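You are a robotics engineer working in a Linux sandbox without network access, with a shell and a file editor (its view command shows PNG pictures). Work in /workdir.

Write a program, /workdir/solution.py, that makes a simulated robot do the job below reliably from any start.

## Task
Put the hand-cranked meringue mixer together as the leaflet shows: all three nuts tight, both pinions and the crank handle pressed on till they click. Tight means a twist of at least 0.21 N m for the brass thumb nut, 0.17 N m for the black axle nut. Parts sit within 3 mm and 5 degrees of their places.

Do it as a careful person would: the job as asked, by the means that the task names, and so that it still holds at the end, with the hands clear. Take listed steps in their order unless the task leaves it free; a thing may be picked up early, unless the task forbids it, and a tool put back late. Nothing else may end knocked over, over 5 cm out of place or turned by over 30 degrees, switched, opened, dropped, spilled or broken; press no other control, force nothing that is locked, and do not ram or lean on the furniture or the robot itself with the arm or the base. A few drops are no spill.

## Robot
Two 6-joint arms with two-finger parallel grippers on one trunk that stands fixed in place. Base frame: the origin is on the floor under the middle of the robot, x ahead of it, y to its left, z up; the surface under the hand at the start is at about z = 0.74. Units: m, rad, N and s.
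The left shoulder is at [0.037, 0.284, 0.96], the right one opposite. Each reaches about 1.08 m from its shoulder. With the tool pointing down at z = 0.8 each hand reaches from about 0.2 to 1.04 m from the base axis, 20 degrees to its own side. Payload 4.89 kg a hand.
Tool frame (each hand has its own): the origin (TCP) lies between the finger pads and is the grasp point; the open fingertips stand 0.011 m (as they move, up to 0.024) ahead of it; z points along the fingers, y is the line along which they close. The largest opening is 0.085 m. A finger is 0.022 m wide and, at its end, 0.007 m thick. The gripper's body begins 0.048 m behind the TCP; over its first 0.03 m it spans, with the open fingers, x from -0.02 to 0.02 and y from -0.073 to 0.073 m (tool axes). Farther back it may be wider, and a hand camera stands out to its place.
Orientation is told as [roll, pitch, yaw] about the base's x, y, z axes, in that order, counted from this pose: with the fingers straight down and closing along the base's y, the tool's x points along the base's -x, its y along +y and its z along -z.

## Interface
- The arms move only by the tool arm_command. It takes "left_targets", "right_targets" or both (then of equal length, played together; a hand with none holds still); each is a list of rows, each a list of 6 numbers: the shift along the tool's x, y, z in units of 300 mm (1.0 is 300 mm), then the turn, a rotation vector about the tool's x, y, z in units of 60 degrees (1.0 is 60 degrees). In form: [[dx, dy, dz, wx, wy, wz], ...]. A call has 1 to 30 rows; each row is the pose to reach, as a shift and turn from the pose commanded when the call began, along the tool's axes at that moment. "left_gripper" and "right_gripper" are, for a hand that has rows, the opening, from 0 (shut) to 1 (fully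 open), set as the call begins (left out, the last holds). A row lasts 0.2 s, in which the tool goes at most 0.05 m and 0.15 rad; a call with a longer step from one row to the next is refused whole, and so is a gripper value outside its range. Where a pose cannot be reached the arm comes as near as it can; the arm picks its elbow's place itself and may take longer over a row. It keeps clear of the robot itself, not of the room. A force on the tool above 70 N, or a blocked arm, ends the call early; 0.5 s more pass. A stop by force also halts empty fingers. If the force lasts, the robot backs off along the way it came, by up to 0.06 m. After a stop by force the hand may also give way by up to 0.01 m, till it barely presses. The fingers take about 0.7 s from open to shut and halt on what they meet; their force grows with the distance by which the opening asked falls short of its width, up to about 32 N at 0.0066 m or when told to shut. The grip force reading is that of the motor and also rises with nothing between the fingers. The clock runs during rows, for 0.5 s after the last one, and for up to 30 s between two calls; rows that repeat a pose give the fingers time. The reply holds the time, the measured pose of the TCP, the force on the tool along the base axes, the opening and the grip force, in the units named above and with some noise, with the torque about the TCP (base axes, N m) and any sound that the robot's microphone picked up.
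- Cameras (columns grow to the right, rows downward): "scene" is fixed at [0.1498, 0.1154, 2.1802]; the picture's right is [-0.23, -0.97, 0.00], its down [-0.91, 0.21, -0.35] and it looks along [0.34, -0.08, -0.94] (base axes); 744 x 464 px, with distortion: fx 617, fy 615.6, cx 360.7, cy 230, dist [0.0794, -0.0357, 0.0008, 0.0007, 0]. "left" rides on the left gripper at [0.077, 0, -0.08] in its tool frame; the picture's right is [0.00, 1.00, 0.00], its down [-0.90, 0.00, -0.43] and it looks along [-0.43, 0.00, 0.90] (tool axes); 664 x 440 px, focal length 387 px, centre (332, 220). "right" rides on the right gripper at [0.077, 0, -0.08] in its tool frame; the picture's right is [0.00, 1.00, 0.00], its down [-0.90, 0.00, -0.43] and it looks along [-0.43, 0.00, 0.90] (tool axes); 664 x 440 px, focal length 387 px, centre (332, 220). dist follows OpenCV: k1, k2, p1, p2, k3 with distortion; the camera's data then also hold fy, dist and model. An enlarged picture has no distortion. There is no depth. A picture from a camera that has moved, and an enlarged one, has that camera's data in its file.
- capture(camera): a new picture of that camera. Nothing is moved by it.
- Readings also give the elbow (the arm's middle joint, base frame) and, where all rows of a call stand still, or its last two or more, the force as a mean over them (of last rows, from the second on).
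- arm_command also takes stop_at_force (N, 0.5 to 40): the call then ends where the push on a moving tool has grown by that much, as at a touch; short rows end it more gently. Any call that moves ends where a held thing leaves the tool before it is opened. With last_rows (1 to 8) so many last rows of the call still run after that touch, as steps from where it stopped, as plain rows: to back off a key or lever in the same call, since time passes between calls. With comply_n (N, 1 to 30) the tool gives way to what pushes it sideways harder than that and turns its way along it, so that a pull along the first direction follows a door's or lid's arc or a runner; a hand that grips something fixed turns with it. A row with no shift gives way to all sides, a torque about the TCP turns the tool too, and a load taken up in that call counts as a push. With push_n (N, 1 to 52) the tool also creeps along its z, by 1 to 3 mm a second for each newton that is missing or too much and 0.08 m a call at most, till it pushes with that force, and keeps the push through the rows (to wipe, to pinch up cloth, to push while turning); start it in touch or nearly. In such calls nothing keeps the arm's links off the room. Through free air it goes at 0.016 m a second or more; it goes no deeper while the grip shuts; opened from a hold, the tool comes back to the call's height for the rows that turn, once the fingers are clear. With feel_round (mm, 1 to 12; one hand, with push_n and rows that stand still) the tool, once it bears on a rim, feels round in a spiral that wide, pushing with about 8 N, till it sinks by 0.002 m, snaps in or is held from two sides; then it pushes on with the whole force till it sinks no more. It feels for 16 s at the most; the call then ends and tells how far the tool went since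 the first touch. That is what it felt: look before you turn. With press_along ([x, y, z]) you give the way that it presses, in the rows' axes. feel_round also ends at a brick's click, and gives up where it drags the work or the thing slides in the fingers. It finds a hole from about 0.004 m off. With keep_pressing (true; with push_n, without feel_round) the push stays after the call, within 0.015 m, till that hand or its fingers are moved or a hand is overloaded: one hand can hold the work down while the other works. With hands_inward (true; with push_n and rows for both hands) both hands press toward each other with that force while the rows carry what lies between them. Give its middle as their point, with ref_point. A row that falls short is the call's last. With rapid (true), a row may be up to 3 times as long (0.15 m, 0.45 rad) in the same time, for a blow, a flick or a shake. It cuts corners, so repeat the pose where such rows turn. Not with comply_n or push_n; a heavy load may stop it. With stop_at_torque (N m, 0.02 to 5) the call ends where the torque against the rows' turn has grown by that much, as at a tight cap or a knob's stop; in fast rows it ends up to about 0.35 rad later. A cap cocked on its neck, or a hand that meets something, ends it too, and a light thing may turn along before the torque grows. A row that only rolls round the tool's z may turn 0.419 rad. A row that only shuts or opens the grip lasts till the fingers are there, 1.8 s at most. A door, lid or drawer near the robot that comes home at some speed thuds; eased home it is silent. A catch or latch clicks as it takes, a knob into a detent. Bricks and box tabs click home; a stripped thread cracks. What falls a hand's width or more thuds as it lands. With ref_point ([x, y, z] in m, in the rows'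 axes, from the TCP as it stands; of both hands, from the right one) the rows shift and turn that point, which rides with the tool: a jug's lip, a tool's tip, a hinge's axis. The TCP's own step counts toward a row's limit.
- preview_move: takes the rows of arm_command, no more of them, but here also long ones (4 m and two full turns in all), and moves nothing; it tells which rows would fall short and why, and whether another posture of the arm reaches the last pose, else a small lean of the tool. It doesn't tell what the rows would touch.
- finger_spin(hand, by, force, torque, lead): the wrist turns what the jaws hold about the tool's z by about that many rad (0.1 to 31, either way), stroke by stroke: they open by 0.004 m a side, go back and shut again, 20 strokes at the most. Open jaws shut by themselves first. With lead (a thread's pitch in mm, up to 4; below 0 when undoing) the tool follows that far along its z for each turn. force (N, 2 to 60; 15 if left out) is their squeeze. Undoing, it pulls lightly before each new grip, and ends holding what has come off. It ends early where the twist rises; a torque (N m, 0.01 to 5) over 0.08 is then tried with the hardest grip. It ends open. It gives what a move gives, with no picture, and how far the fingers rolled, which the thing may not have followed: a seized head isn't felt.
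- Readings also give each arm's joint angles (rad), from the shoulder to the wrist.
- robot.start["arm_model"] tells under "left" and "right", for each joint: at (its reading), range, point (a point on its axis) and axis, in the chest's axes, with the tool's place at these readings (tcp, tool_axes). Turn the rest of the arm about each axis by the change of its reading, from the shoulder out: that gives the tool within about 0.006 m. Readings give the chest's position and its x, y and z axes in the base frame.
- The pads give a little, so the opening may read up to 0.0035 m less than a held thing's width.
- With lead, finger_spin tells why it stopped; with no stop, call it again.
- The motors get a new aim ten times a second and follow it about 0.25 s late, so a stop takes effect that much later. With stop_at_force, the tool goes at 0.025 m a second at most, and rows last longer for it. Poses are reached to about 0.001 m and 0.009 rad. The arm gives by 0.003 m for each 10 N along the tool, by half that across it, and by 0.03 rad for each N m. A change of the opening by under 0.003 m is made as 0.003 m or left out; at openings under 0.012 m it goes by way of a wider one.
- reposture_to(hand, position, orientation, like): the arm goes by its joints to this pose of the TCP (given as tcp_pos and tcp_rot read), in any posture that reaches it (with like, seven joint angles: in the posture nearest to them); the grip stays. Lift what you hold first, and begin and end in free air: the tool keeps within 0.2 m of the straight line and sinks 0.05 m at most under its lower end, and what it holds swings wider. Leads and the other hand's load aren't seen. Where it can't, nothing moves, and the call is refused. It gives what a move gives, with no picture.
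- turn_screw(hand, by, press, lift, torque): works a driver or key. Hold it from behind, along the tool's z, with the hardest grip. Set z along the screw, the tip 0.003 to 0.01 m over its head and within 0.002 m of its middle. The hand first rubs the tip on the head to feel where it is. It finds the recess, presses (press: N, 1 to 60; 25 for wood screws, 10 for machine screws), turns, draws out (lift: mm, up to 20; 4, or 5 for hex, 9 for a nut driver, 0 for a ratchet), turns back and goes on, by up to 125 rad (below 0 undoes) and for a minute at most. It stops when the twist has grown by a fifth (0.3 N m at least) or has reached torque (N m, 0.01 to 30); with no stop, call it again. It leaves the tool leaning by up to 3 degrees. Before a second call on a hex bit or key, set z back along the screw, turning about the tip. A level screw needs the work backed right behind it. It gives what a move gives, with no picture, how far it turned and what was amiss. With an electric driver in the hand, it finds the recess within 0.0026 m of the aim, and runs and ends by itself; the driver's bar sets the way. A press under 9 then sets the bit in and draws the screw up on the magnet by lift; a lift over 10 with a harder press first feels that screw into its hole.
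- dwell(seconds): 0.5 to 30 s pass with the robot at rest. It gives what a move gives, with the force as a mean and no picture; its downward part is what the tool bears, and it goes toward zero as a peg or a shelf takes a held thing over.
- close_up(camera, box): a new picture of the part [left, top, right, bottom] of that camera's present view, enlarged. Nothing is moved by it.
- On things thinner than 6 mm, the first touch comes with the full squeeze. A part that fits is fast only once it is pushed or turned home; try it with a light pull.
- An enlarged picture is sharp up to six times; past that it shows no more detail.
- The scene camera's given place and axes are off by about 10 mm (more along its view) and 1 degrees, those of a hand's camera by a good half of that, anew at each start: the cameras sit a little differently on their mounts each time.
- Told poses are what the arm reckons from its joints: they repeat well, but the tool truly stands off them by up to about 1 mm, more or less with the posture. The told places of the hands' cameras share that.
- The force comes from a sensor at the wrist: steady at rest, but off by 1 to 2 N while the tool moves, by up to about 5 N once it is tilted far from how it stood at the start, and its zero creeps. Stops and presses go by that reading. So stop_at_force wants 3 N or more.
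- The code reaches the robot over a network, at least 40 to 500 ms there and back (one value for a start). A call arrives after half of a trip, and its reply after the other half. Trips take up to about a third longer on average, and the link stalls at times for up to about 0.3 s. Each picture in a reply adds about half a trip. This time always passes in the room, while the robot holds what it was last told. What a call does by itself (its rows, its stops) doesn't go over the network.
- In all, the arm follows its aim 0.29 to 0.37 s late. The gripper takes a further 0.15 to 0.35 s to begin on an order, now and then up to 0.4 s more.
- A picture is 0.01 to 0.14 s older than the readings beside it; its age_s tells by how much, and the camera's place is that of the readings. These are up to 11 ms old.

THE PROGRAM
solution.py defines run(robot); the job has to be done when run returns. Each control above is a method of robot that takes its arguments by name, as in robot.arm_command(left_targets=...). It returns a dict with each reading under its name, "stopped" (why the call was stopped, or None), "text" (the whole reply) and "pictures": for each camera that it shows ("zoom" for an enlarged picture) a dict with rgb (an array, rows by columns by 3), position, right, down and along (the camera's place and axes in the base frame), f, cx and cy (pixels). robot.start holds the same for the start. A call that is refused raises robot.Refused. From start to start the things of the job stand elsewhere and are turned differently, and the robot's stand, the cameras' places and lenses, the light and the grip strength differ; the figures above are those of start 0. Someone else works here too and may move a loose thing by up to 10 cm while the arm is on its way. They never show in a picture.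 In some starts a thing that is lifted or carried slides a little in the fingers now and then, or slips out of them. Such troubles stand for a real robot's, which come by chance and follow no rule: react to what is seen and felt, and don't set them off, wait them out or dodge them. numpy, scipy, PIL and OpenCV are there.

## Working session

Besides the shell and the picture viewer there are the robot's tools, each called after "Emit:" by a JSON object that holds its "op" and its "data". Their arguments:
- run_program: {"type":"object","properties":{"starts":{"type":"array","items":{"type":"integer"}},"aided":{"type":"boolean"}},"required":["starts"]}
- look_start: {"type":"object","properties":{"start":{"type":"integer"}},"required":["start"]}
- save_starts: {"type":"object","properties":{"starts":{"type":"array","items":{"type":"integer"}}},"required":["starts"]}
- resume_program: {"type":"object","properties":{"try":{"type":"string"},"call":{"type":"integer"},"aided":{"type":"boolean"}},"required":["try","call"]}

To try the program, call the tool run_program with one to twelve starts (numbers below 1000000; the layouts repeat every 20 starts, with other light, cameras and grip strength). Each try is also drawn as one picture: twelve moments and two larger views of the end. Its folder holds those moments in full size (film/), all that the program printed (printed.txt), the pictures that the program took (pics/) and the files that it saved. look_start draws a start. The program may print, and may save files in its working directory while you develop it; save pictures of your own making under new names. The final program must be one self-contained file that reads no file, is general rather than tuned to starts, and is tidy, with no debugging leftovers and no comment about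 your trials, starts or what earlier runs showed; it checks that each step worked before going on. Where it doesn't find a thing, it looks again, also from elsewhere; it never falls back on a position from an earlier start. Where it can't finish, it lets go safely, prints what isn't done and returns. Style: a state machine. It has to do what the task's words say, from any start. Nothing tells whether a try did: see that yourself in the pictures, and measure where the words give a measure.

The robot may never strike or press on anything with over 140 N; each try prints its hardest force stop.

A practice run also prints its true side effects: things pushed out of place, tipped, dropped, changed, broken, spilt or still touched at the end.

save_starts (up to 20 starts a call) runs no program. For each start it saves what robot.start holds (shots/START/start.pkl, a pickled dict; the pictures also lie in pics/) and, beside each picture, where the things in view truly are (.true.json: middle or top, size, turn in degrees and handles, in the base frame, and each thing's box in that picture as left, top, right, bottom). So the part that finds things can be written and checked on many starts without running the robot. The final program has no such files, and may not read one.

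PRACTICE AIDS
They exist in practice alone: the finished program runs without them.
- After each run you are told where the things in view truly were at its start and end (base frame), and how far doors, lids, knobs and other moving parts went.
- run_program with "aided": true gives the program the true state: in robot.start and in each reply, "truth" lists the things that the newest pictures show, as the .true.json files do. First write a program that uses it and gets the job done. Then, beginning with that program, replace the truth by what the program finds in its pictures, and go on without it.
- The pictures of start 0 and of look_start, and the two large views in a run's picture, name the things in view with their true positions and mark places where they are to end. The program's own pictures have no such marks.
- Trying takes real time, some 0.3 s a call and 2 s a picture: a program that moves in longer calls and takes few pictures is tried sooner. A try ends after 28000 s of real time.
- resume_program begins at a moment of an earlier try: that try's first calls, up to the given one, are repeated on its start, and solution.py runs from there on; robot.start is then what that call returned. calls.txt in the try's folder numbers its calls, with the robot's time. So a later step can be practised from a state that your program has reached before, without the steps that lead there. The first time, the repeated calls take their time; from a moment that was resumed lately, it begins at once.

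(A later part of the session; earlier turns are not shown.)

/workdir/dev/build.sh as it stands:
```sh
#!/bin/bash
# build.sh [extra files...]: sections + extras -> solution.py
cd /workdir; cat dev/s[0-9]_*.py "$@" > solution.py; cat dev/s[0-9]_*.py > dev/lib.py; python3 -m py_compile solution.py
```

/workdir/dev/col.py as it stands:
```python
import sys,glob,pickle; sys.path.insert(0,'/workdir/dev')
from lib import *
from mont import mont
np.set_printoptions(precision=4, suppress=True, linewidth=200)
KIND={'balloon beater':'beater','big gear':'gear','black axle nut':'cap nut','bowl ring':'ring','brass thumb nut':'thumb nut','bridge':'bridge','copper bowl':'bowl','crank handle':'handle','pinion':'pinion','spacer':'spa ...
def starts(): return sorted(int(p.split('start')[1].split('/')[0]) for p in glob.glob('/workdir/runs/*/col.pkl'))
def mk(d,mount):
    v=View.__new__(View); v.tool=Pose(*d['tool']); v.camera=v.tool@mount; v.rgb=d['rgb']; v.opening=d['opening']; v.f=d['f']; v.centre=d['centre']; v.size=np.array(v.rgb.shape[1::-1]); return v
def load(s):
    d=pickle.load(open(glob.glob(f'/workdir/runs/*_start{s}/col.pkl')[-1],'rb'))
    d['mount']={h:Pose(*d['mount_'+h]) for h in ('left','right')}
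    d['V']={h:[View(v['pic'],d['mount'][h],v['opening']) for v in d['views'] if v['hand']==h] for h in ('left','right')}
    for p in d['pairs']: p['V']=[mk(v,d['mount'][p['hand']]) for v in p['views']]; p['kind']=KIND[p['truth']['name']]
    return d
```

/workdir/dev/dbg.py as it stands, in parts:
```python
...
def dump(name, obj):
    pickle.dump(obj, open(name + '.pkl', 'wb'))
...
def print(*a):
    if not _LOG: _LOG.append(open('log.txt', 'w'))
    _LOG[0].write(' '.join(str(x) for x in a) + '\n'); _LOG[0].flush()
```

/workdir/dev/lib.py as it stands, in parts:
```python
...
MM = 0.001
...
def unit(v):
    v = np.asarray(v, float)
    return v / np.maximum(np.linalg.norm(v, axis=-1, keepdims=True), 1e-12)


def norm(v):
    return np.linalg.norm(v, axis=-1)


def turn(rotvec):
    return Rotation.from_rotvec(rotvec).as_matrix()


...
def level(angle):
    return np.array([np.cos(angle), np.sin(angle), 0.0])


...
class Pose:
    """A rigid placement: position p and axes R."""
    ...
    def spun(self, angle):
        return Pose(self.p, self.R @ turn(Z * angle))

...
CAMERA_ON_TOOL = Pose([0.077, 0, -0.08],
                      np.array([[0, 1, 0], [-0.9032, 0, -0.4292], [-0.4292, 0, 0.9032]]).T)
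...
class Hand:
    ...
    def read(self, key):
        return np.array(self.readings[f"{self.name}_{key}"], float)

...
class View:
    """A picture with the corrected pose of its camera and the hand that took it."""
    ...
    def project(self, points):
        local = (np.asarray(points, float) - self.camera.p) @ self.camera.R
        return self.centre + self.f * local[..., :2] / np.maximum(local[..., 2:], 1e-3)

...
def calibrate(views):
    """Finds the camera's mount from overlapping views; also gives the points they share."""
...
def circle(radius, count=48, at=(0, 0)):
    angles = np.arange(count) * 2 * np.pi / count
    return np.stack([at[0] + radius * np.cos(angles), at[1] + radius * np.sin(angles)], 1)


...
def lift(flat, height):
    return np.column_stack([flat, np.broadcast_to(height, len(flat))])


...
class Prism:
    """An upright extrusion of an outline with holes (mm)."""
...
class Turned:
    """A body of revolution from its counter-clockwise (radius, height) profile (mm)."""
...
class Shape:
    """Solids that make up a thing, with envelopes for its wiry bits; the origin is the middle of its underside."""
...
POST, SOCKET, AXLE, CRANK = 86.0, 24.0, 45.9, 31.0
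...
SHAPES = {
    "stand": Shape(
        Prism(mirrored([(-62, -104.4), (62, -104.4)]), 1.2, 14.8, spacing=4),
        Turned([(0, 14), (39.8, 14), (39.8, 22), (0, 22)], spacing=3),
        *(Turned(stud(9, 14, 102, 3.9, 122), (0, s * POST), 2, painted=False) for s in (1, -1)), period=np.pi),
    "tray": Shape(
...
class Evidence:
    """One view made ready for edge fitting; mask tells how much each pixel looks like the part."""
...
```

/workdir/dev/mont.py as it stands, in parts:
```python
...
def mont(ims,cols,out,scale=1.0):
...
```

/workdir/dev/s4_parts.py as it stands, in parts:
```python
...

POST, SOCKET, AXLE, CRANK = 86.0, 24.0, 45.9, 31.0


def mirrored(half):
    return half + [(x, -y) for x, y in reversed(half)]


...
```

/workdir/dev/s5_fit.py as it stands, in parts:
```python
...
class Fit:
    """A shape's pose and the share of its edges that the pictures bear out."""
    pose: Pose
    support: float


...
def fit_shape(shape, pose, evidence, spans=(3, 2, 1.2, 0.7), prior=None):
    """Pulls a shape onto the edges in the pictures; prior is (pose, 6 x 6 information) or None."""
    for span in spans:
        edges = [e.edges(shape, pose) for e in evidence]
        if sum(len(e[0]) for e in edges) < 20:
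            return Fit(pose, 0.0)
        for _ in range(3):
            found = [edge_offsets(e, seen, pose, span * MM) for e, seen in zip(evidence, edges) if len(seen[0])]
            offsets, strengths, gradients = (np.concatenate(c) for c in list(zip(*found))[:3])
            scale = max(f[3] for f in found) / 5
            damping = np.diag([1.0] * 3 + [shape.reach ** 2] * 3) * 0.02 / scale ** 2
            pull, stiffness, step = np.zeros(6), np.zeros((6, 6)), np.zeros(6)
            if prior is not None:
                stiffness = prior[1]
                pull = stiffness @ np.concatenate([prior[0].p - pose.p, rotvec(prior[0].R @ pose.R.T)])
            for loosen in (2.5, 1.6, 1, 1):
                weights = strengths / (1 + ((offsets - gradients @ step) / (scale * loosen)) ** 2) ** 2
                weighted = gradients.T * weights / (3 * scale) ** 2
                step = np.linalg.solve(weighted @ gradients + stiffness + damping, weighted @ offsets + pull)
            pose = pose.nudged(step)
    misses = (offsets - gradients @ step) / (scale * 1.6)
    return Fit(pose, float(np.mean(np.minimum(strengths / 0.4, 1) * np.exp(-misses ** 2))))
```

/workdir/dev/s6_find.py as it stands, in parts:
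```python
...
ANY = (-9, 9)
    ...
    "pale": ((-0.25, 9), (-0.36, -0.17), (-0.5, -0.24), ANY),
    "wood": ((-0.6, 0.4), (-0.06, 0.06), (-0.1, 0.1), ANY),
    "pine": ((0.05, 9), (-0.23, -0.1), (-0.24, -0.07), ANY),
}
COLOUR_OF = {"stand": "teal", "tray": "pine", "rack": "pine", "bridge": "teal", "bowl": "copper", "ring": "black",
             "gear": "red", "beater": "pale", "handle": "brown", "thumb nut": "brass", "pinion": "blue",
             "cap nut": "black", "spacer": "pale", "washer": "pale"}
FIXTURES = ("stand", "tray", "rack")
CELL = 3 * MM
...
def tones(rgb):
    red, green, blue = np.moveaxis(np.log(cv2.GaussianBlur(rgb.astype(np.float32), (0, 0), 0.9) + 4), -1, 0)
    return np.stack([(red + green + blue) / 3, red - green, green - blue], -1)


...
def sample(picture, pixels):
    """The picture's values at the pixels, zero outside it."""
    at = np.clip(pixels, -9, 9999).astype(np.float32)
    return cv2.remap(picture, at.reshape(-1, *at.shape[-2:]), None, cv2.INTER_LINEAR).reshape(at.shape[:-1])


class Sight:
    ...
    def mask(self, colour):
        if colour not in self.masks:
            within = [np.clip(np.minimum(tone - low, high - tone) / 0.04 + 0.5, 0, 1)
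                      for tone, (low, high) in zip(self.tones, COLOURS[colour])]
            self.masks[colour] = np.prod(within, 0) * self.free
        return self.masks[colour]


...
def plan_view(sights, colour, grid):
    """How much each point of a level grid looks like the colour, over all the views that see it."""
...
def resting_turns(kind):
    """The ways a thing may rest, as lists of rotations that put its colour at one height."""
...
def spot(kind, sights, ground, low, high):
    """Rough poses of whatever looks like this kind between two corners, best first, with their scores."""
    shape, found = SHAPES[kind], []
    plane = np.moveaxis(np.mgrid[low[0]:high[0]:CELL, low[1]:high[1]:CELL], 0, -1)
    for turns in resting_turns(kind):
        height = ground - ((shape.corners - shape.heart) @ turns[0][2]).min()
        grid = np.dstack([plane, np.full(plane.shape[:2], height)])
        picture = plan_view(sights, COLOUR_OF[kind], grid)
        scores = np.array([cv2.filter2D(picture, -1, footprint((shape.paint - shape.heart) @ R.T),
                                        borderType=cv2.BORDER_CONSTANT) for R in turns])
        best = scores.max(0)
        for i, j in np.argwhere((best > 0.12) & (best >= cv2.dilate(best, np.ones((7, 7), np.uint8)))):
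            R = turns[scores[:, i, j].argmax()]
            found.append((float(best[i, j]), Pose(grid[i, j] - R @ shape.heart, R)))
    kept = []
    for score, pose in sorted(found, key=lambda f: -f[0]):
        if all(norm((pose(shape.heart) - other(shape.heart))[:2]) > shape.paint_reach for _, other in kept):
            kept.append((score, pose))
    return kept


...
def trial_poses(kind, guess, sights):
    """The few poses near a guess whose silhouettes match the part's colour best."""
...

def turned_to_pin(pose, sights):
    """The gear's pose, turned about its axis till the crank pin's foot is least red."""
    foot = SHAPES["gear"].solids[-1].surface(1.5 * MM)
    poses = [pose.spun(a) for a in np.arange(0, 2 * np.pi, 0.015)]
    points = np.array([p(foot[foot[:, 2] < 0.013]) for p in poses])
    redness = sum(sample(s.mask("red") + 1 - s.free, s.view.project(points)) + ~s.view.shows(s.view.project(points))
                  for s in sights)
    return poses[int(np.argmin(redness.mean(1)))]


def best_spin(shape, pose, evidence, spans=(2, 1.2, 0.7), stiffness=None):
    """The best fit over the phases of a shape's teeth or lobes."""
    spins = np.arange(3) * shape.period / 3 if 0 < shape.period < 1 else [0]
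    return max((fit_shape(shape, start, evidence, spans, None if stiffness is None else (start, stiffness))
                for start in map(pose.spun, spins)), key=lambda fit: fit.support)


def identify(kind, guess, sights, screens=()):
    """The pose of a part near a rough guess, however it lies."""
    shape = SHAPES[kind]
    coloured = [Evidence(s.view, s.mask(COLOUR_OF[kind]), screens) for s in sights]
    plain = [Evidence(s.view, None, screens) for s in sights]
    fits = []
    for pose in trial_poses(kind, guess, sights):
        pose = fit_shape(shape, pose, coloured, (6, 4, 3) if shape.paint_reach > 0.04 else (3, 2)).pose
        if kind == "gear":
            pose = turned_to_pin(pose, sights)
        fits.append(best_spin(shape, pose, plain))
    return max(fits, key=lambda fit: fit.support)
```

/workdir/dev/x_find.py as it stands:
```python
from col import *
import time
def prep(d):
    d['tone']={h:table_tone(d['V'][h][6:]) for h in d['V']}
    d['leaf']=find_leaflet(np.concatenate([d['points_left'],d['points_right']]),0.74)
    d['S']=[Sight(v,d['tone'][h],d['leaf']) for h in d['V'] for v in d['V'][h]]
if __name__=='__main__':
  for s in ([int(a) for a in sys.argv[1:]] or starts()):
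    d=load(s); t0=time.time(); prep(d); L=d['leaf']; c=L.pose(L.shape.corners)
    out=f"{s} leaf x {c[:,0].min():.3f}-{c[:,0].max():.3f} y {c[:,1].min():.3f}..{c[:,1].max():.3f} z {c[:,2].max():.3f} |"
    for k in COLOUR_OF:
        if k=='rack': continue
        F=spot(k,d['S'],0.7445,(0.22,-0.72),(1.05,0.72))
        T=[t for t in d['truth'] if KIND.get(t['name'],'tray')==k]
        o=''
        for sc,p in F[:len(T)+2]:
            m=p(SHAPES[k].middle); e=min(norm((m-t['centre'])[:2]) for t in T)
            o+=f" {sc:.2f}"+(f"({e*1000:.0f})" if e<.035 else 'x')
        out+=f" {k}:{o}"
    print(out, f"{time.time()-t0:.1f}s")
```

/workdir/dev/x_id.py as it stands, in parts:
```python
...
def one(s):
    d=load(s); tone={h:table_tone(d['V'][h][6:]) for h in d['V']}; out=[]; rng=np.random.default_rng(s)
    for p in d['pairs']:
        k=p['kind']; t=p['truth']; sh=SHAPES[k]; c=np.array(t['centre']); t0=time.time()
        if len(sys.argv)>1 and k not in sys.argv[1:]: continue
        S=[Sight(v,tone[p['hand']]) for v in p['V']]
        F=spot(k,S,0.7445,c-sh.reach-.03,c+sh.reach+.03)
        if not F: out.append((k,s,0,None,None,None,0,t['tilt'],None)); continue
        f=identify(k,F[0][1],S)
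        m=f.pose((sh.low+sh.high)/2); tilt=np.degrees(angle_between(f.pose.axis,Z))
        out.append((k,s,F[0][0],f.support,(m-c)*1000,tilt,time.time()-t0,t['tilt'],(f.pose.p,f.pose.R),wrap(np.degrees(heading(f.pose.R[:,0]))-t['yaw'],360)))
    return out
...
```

```bash
cd /workdir/dev; python3 - <<'E'
s=open('s5_fit.py').read()
s=s.replace('''    """A shape's pose and the share of its edges that the pictures bear out."""
    pose: Pose
    support: float
''','''    """A shape's pose, the share of its edges that the pictures bear out, and how many edges that is of."""
    pose: Pose
    support: float
    count: int

    @property
    def merit(self):
        return (self.support - 0.5) * np.sqrt(self.count)
''').replace("return Fit(pose, 0.0)","return Fit(pose, 0.0, 1)").replace("np.exp(-misses ** 2))))","np.exp(-misses ** 2))), len(misses))")
open('s5_fit.py','w').write(s)
s=open('s6_find.py').read()
a=s.index('def turned_to_pin'); b=s.index('def best_spin')
s=s[:a]+'''def turned_to_pin(pose, sights):
    """The gear's pose, turned about its axis till the crank pin's top is on bare steel."""
    top = lift(circle(2 * MM, 8, (CRANK * MM, 0)), SHAPES["gear"].height)
    poses = [pose.spun(a) for a in np.arange(0, 2 * np.pi, 0.015)]
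    points = np.array([p(top) for p in poses])
    steel = sum(sample(cv2.blur(s.mask("steel"), (5, 5)), s.view.project(points)) for s in sights).mean(1)
    return poses[int(np.argmax(steel))]


'''+s[b:]
s=s.replace('''    "wood": (''','''    "steel": (ANY, (-0.38, -0.1), (-0.55, -0.22), ANY),
    "wood": (''')
a=s.index('    fits = []\n    for pose in trial_poses')
s=s[:a]+'''    fits = []
    for pose in trial_poses(kind, guess, sights):
        pose = fit_shape(shape, pose, coloured, (6, 4, 3) if shape.paint_reach > 0.04 else (3, 2)).pose
        fits.append(best_spin(shape, turned_to_pin(pose, sights) if kind == "gear" else pose, plain))
    best = max(fits, key=lambda fit: fit.merit)
    if kind.endswith("nut"):
        body = shape.solids[0]
        flipped = best_spin(shape, best.pose @ Pose(Z * (body.low + body.high), turn(X * np.pi)), plain)
        best = max(best, flipped, key=lambda fit: fit.merit)
        DBG.append((best.merit, min(max(f.merit for f in fits), flipped.merit)))
    return best
DBG=[]
'''
open('s6_find.py','w').write(s)
s=open('x_id.py').read()
s=s.replace("t['yaw'],360)))","t['yaw'],360),DBG.pop() if DBG else None))")
s=s.replace("        B=[x","        if k.endswith('nut'): print('   ',' '.join('%.1f/%.1f'%x[10] for x in r))\n        B=[x")
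open('x_id.py','w').write(s)
s=open('col.py').read()
s=s.replace("    d['V']={h:[View","""    c=f'/tmp/mount{s}.pkl'
    if not os.path.exists(c):
        M={h:calibrate([View(v['pic'],CAMERA_ON_TOOL,v['opening']) for v in d['views'] if v['hand']==h]) for h in ('left','right')}
        pickle.dump({h:(m.p,m.R,P) for h,(m,P) in M.items()},open(c,'wb'))
    for h,(p,R,P) in pickle.load(open(c,'rb')).items(): d['mount'][h]=Pose(p,R); d['points_'+h]=P
    d['V']={h:[View""").replace("import sys,","import os,sys,")
open('col.py','w').write(s)
E
./build.sh; OMP_NUM_THREADS=1 python3 x_id.py gear 'thumb nut' 'cap nut' pinion handle
```

```text
gear 16 spot min 0.60 sup min 0.67 med 0.84 err med [ 0.1  0.6 -0.2] t 1.1 [92, 87, 88, 88, 92, 87, 89, 89, 92, 89, 91, 93, 89, 92, 88, 89]
handle 15 spot min 0.66 sup min 0.80 med 0.92 err med [ 0.   0.2 -0.2] t 0.6 
    BAD 2 [(24, (0.8, 2, 76), 85), (35, (0.81, 0, 78), 85)]
thumb nut 32 spot min 0.57 sup min 0.57 med 0.88 err med [-0.1  0.3 -0.2] t 1.3 
    6.7/5.9 7.8/7.2 8.0/5.0 1.3/0.4 7.8/6.3 7.2/5.8 7.0/5.0 7.3/5.4 7.6/6.1 7.4/5.7 7.4/4.1 7.8/4.8 7.8/6.7 7.1/5.8 8.4/6.8 8.3/6.2 7.6/5.3 8.0/5.8 7.6/4.9 8.1/5.2 7.3/5.4 7.0/4.9 8.2/6.9 8.4/7.5 7.2/4.3 8.3/5.6 8.1/7.1 8.3/7.0 7.3/5.7 7.9/5.9 8.3/4.9 1.9/-0.2
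    BAD 1 [(21, (0.57, 3, 27), 47)]
pinion 32 spot min 0.55 sup min 0.67 med 0.89 err med [0.2 0.5 0. ] t 1.2 
    BAD 1 [(23, (0.73, 2, 27), 36)]
cap nut 16 spot min 0.67 sup min 0.60 med 0.84 err med [-0.3  0.2 -0.3] t 1.1 
    6.7/6.5 5.8/4.4 1.7/1.3 5.4/4.5 6.1/5.3 5.6/3.5 4.8/4.4 5.4/4.1 6.4/6.2 5.2/4.1 5.1/4.0 4.9/4.3 5.7/4.5 5.8/4.9 5.1/4.1 5.6/4.1
    BAD 2 [(22, (0.6, 4, 31), 30), (29, (0.87, 4, 92), 87)]
```

```bash
cd /workdir/dev; python3 - <<'E'
s=open('s6_find.py').read()
a=s.index('def identify')
s=s[:a]+'''def bore_merit(pose, sights):
    """For the blind nut: whether a dark bore shows where this pose has its underside face a camera."""
    merit = 0.0
    for sight in sights:
        if unit(pose.p - sight.view.camera.p) @ pose.axis > 0.5:
            rings = np.array([pose(lift(circle(radius * MM, 12), 0)) for radius in (2, 7.5)])
            bore, face = np.median(sample(sight.tones[0], sight.view.project(rings)), 1)
            merit += 6 * np.clip(face - bore - 0.2, -0.2, 0.3)
    return merit


def identify(kind, guess, sights, screens=()):
    """The pose of a part near a rough guess, however it lies."""
    shape = SHAPES[kind]
    coloured = [Evidence(s.view, s.mask(COLOUR_OF[kind]), screens) for s in sights]
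    plain = [Evidence(s.view, None, screens) for s in sights]

    def refined(pose):
        pose = fit_shape(shape, pose, coloured, (6, 4, 3) if shape.paint_reach > 0.04 else (3, 2)).pose
        return best_spin(shape, turned_to_pin(pose, sights) if kind == "gear" else pose, plain)

    def merit(fit):
        return fit.merit + (bore_merit(fit.pose, sights) if kind == "cap nut" else 0)

    best = max(map(refined, trial_poses(kind, guess, sights)), key=merit)
    for _ in range(2):
        if best.support < 0.85 and kind not in FIXTURES:
            heart = best.pose(shape.heart)
            turns = [turn(level(k * np.pi / 3) * 0.25) @ best.pose.R for k in range(6)]
            best = max([best] + [refined(Pose(heart - R @ shape.heart, R)) for R in turns], key=merit)
    if kind.endswith("nut"):
        body = shape.solids[0]
        flipped = best_spin(shape, best.pose @ Pose(Z * (body.low + body.high), turn(X * np.pi)), plain)
        best = max(best, flipped, key=merit)
    return best
'''
open('s6_find.py','w').write(s)
s=open('x_id.py').read()
s=s.replace(",DBG.pop() if DBG else None","").replace("        if k.endswith('nut'): print('   ',' '.join('%.1f/%.1f'%x[10] for x in r))\n","")
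open('x_id.py','w').write(s)
E
./build.sh; OMP_NUM_THREADS=1 python3 x_id.py gear 'thumb nut' 'cap nut' pinion handle; python3 x_find.py | sed 's/leaf.*| //; s/stand: [^ ]*//; s/gear: [^ ]*//;s/ring: [^ ]*//; s/tray.*bridge/bridge/' | cut -c1-400
cat > a.py <<'E'
from x_find import *
import itertools
for s in (20,21,23):
    d=load(s); prep(d)
    for sc,p in spot('tray',d['S'],0.7445,(0.22,-0.72),(1.05,0.72))[:2]:
        S=sorted(d['S'],key=lambda s:-sample(s.open,s.view.project(p(SHAPES['tray'].paint[::50]))[None]).sum())[:4]
        ev=[Evidence(x.view) for x in S]; p.p[2]=.74
        for k in ('tray','rack'):
            print(s,p.p,k,[round(fit_shape(SHAPES[k],p.spun(a*np.pi/2),ev,(6,4,3,2)).support,2) for a in range(4)])
    if s==21: ims=[]
    plane=np.moveaxis(np.mgrid[.5:.9:.001,-.55:.45:.001],0,-1)
    if s==21:
      for h,vs in ((.783,(17,)),(.758,(7,))):
        g=np.dstack([plane,np.full(plane.shape[:2],h)]); v=d['S'][vs[0]].view
        ims.append(cv2.remap(v.rgb,v.project(g).astype(np.float32),None,cv2.INTER_LINEAR))
      mont(ims,1,'../v/a.png',1)
E
python3 a.py
```

```text
gear 16 spot min 0.60 sup min 0.81 med 0.87 err med [ 0.1  0.6 -0.2] t 1.9 [89, 87, 88, 88, 88, 87, 89, 89, 88, 89, 88, 90, 89, 89, 88, 89]
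handle 15 spot min 0.66 sup min 0.87 med 0.92 err med [0.  0.3 0.2] t 0.6 
thumb nut 32 spot min 0.57 sup min 0.60 med 0.88 err med [-0.1  0.3 -0.2] t 1.6 
pinion 32 spot min 0.55 sup min 0.72 med 0.89 err med [0.2 0.4 0.1] t 1.7 
    BAD 2 [(23, (0.73, 2, 27), 36), (32, (0.82, 2, 175), 0)]
cap nut 16 spot min 0.67 sup min 0.58 med 0.84 err med [-0.3  0.2 -0.3] t 2.2 
    BAD 2 [(22, (0.58, 2, 60), 30), (29, (0.87, 4, 92), 87)]
20  0.33x bridge: 0.69(12) 0.30x 0.23x bowl: 0.58(8)   beater: 0.71(4) 0.70(10) 0.37x 0.36x handle: 0.69(3) 0.47x 0.38x thumb nut: 0.87(2) 0.81(5) pinion: 0.84(1) 0.68(3) cap nut: 0.80(2) 0.48x 0.44x spacer: 0.62x 0.58(2) 0.20x washer: 0.47(10) 0.44x 0.19x 5.5s
21  0.32x bridge: 0.73(17) 0.30x 0.23x bowl: 0.61(4)   beater: 0.77(3) 0.70(4) 0.34x 0.32x handle: 0.74(4) 0.33x 0.26x thumb nut: 0.82(1) 0.63(3) pinion: 0.73(4) 0.57(3) cap nut: 0.80(0) 0.47x 0.43x spacer: 0.81(0) 0.49x 0.26x washer: 0.74x 0.34(6) 0.21x 4.0s
22  0.34x bridge: 0.67(10) 0.29x 0.23x bowl: 0.53(4)   beater: 0.82(5) 0.80(8) 0.41x 0.37x handle: 0.83(4) 0.31x 0.28x thumb nut: 0.85(1) 0.68(1) pinion: 0.88(2) 0.73(3) cap nut: 0.58(3) 0.44x 0.42x spacer: 0.63x 0.57x 0.51x washer: 0.54x 0.49x 0.47(7) 4.6s
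23  0.31x bridge: 0.61(9) 0.26x 0.23x bowl: 0.50(3)   beater: 0.74(6) 0.70(6) 0.58x 0.53x handle: 0.83(3) 0.46x 0.39x thumb nut: 0.79(3) 0.73(4) pinion: 0.78(1) 0.57(4) cap nut: 0.86(1) 0.45x 0.44x spacer: 0.72(0) 0.59x 0.54x washer: 0.62x 0.53x 0.52x 5.6s
24  0.32x bridge: 0.68(17) 0.28x 0.23x bowl: 0.60(5)  0.14x 0.12x  0.13x beater: 0.94(2) 0.71(7) 0.59x 0.56x handle: 0.70(4) 0.36x 0.33x thumb nut: 0.77(4) 0.56(2) pinion: 0.68(5) 0.59(6) cap nut: 0.86(2) 0.45x 0.42x spacer: 0.61(3) 0.53x 0.53x washer: 0.50x 0.50x 0.50x 4.1s
25  0.33x bridge: 0.67(13) 0.29x 0.23x bowl: 0.60(12)   beater: 0.71(5) 0.68x 0.67(4) 0.57x handle: 0.71(2) 0.44x 0.28x thumb nut: 0.79(4) 0.75(2) pinion: 0.81(1) 0.67(2) cap nut: 0.90(2) 0.45x 0.44x spacer: 0.66(0) 0.62x 0.62x washer: 0.54x 0.48(12) 0.43x 4.6s
26  0.32x bridge: 0.66(13) 0.27x 0.22x bowl: 0.53(8)   beater: 0.74(4) 0.61(1) 0.39x 0.37x handle: 0.74(2) 0.54x 0.25x thumb nut: 0.80(3) 0.68(5) pinion: 0.74(2) 0.67(4) cap nut: 0.78(3) 0.50x 0.42x spacer: 0.69x 0.58(2) 0.30x washer: 0.54(7) 0.43x 0.27x 6.4s
27  0.33x bridge: 0.71(13) 0.28x 0.23x bowl: 0.59(5)   beater: 0.79(5) 0.70(6) 0.67x 0.64x handle: 0.63x 0.57(4) 0.40x thumb nut: 0.79(0) 0.71(4) pinion: 0.83(2) 0.75(7) cap nut: 0.88(1) 0.50x 0.47x spacer: 0.79(1) 0.66x 0.60x washer: 0.69x 0.59x 0.58x 5.3s
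29  0.33x bridge: 0.67(12) 0.30x 0.23x bowl: 0.54(7) 0.23x   beater: 0.75(3) 0.72x 0.68(8) 0.64x handle: 0.59(4) 0.39x 0.24x thumb nut: 0.70(4) 0.61(1) pinion: 0.82(1) 0.65(3) cap nut: 0.44x 0.43x 0.43(2) spacer: 0.58x 0.54x 0.54(6) washer: 0.42(9) 0.41x 0.40x 4.3s
30  0.31x 0.14x bridge: 0.68(14) 0.28x 0.22x bowl: 0.56(3)   beater: 0.84(4) 0.73(5) 0.54x 0.51x handle: 0.77(2) 0.50x 0.37x thumb nut: 0.81(4) 0.73(3) pinion: 0.75(3) 0.74(2) cap nut: 0.81(2) 0.45x 0.45x spacer: 0.62x 0.60(3) 0.44x washer: 0.45x 0.44(8) 0.44x 5.7s
32  0.32x bridge: 0.65(12) 0.28x 0.24x bowl: 0.62(7)   beater: 0.92(1) 0.75(4) 0.39x 0.30x handle: 0.80(5) 0.42x 0.41x thumb nut: 0.74(1) 0.69(2) pinion: 0.76(2) 0.69(3) cap nut: 0.90(4) 0.46x 0.39x spacer: 0.67x 0.50(2) 0.24x washer: 0.53(11) 0.39x 0.22x 5.5s
33  0.34x bridge: 0.69(10) 0.27x 0.22x bowl: 0.51(4)   beater: 0.79(2) 0.67(6) 0.39x 0.33x handle: 0.67(2) 0.32x 0.18x thumb nut: 0.79(3) 0.66(4) pinion: 0.77(4) 0.44(4) cap nut: 0.89(0) 0.45x 0.44x spacer: 0.64(2) 0.48x 0.32x washer: 0.49x 0.34(9) 0.32x 5.1s
34  0.29x bridge: 0.64(14) 0.30x 0.21x bowl: 0.60(5)   0.15x beater: 0.90(1) 0.75(4) 0.58x 0.40x handle: 0.74(1) 0.41x 0.39x thumb nut: 0.80(1) 0.75(3) pinion: 0.67(3) 0.52(4) cap nut: 0.80(2) 0.47x 0.46x spacer: 0.60x 0.59x 0.58(1) washer: 0.55x 0.45x 0.45(11) 4.6s
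35  0.33x bridge: 0.64(12) 0.30x 0.23x bowl: 0.48(10)   beater: 0.84(2) 0.83(5) 0.38x 0.37x handle: 0.75(3) 0.27x 0.20x thumb nut: 0.79(3) 0.76(2) pinion: 0.69(4) 0.67(0) cap nut: 0.81(4) 0.49x 0.41x spacer: 0.60(3) 0.59x 0.23x washer: 0.46x 0.40(6) 0.21x 4.6s
36  0.33x bridge: 0.67(12) 0.29x 0.23x bowl: 0.56(8)   beater: 0.80(7) 0.72(6) 0.46x 0.41x handle: 0.65(5) 0.53x 0.27x thumb nut: 0.70(4) 0.54(2) pinion: 0.80(4) 0.79(2) cap nut: 0.85(4) 0.46x 0.40x spacer: 0.68x 0.58x 0.55(2) washer: 0.52x 0.52(7) 0.41x 4.0s
37  0.31x bridge: 0.86(17) 0.27x 0.27x bowl: 0.46(8)   beater: 0.93(1) 0.61(2) 0.50x 0.45x handle: 0.70(4) 0.44x 0.36x thumb nut: 0.79(3) 0.67(3) pinion: 0.70(1) 0.55(1) cap nut: 0.83(2) 0.44x 0.41x spacer: 0.64(3) 0.59x 0.47x washer: 0.46(7) 0.45x 0.44x 4.0s
20 [ 0.667 -0.249  0.74 ] tray [0.65, 0.59, 0.6, 0.6]
20 [ 0.667 -0.249  0.74 ] rack [0.72, 0.56, 0.62, 0.6]
20 [0.658 0.303 0.74 ] tray [0.69, 0.56, 0.62, 0.6]
20 [0.658 0.303 0.74 ] rack [0.74, 0.56, 0.63, 0.63]
21 [ 0.667 -0.348  0.74 ] tray [0.65, 0.62, 0.62, 0.51]
21 [ 0.667 -0.348  0.74 ] rack [0.67, 0.54, 0.68, 0.56]
21 [0.655 0.21  0.74 ] tray [0.57, 0.46, 0.59, 0.46]
21 [0.655 0.21  0.74 ] rack [0.57, 0.47, 0.59, 0.54]
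23 [ 0.619 -0.3    0.74 ] tray [0.66, 0.66, 0.6, 0.53]
23 [ 0.619 -0.3    0.74 ] rack [0.65, 0.56, 0.64, 0.6]
23 [0.598 0.279 0.74 ] tray [0.65, 0.52, 0.6, 0.53]
23 [0.598 0.279 0.74 ] rack [0.6, 0.57, 0.57, 0.59]
```

View /workdir/v/a.png

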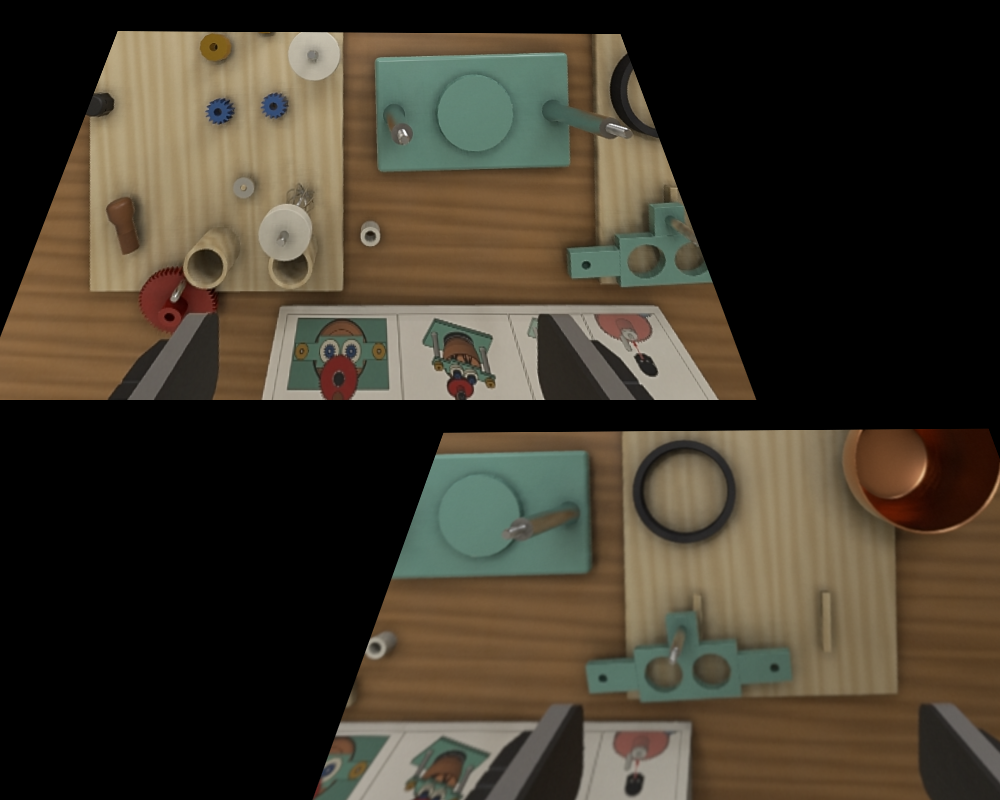

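```bash
cd /workdir/dev; python3 - <<'E'
s=open('s4_parts.py').read()
a=s.index('    "tray"'); b=s.index('    "ring"')
s=s[:a]+'''    "board": Shape(Prism(mirrored([(-145, -140), (145, -140)]), 0, 9, spacing=5), period=np.pi, spacing=3.5),
    "cup": Shape(Turned([(17.5, 0), (22, 0), (22, 34), (17.5, 34)], spacing=2)),
'''+s[b:]
s=s.replace('86.0, 24.0, 45.9, 31.0\n','86.0, 24.0, 45.9, 31.0\nCUPS = np.array([(95, 5, 9), (95, 90, 9)]) * MM\n')
open('s4_parts.py','w').write(s)
s=open('s6_find.py').read()
s=s.replace('"tray": "pine", "rack": "pine"','"board": "pine"').replace('("stand", "tray", "rack")','("stand", "board")')
s=s.replace('''        best = scores.max(0)
''','''        best = scores.max(0) * on_table
''').replace('''    for turns in resting_turns(kind):
''','''    level_grid = np.dstack([plane, np.full(plane.shape[:2], ground)])
    bare = sum(plan_view(sights, colour, level_grid) for colour in ("wood", "pine", "teal", "copper"))
    on_table = np.clip(cv2.blur(bare, (21, 21)) * 4 - 1, 0, 1) if kind not in FIXTURES else 1
    for turns in resting_turns(kind):
''')
open('s6_find.py','w').write(s)
E
./build.sh; cat > a.py <<'E'
from x_find import *
for s in (22,23,27,29,36):
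    d=load(s); prep(d); o=f'{s}'
    for k in ('beater','handle','cap nut','spacer'):
        F=spot(k,d['S'],0.7445,(0.22,-0.72),(1.05,0.72)); T=[t for t in d['truth'] if KIND.get(t['name'])==k]
        o+=f'\n  {k}:'
        for sc,p in F[:len(T)+3]:
            m=p(SHAPES[k].middle); e=min(norm((m-t['centre'])[:2]) for t in T)
            near=min(d['truth'],key=lambda t:norm((m-t['centre'])[:2]))
            o+=f" {sc:.2f}"+("*" if e<.02 else near['name'][-6:] if norm((m-near['centre'])[:2])<.07 else str(m[:2].round(2)))
    print(o)
E
python3 a.py
```

```text
22
  beater: 0.82* 0.80* 0.41spacer 0.35washer 0.35le nut
  handle: 0.83* 0.31r bowl 0.28r bowl 0.18g gear
  cap nut: 0.58* 0.44l ring 0.42l ring 0.40l ring
  spacer: 0.63washer 0.57beater 0.51beater 0.49*
23
  beater: 0.74* 0.70* 0.58[ 0.94 -0.31] 0.53[ 1.   -0.42] 0.52[1.01 0.46]
  handle: 0.83* 0.46r bowl 0.39r bowl 0.28r bowl
  cap nut: 0.86* 0.45l ring 0.44l ring 0.39l ring
  spacer: 0.72* 0.54washer 0.52r bowl 0.31[0.99 0.44]
27
  beater: 0.79* 0.70* 0.41beater 0.37washer 0.32[ 0.99 -0.21]
  handle: 0.63r bowl 0.57* 0.40r bowl 0.18g gear
  cap nut: 0.88* 0.50l ring 0.47l ring 0.42l ring
  spacer: 0.79* 0.60washer 0.45beater 0.25beater
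29
  beater: 0.75* 0.72[ 1.01 -0.2 ] 0.68* 0.64[ 0.98 -0.2 ] 0.62[ 1.01 -0.21]
  handle: 0.59* 0.39r bowl 0.24r bowl 0.13g gear
  cap nut: 0.44l ring 0.43l ring 0.43* 0.42l ring
  spacer: 0.58[ 1.04 -0.24] 0.54washer 0.54* 0.49[1.04 0.51]
36
  beater: 0.80* 0.72* 0.46mb nut 0.41washer 0.33beater
  handle: 0.65* 0.53r bowl 0.27handle 0.19r bowl
  cap nut: 0.85* 0.46l ring 0.40l ring 0.39l ring
  spacer: 0.68washer 0.58beater 0.55* 0.44beater
```

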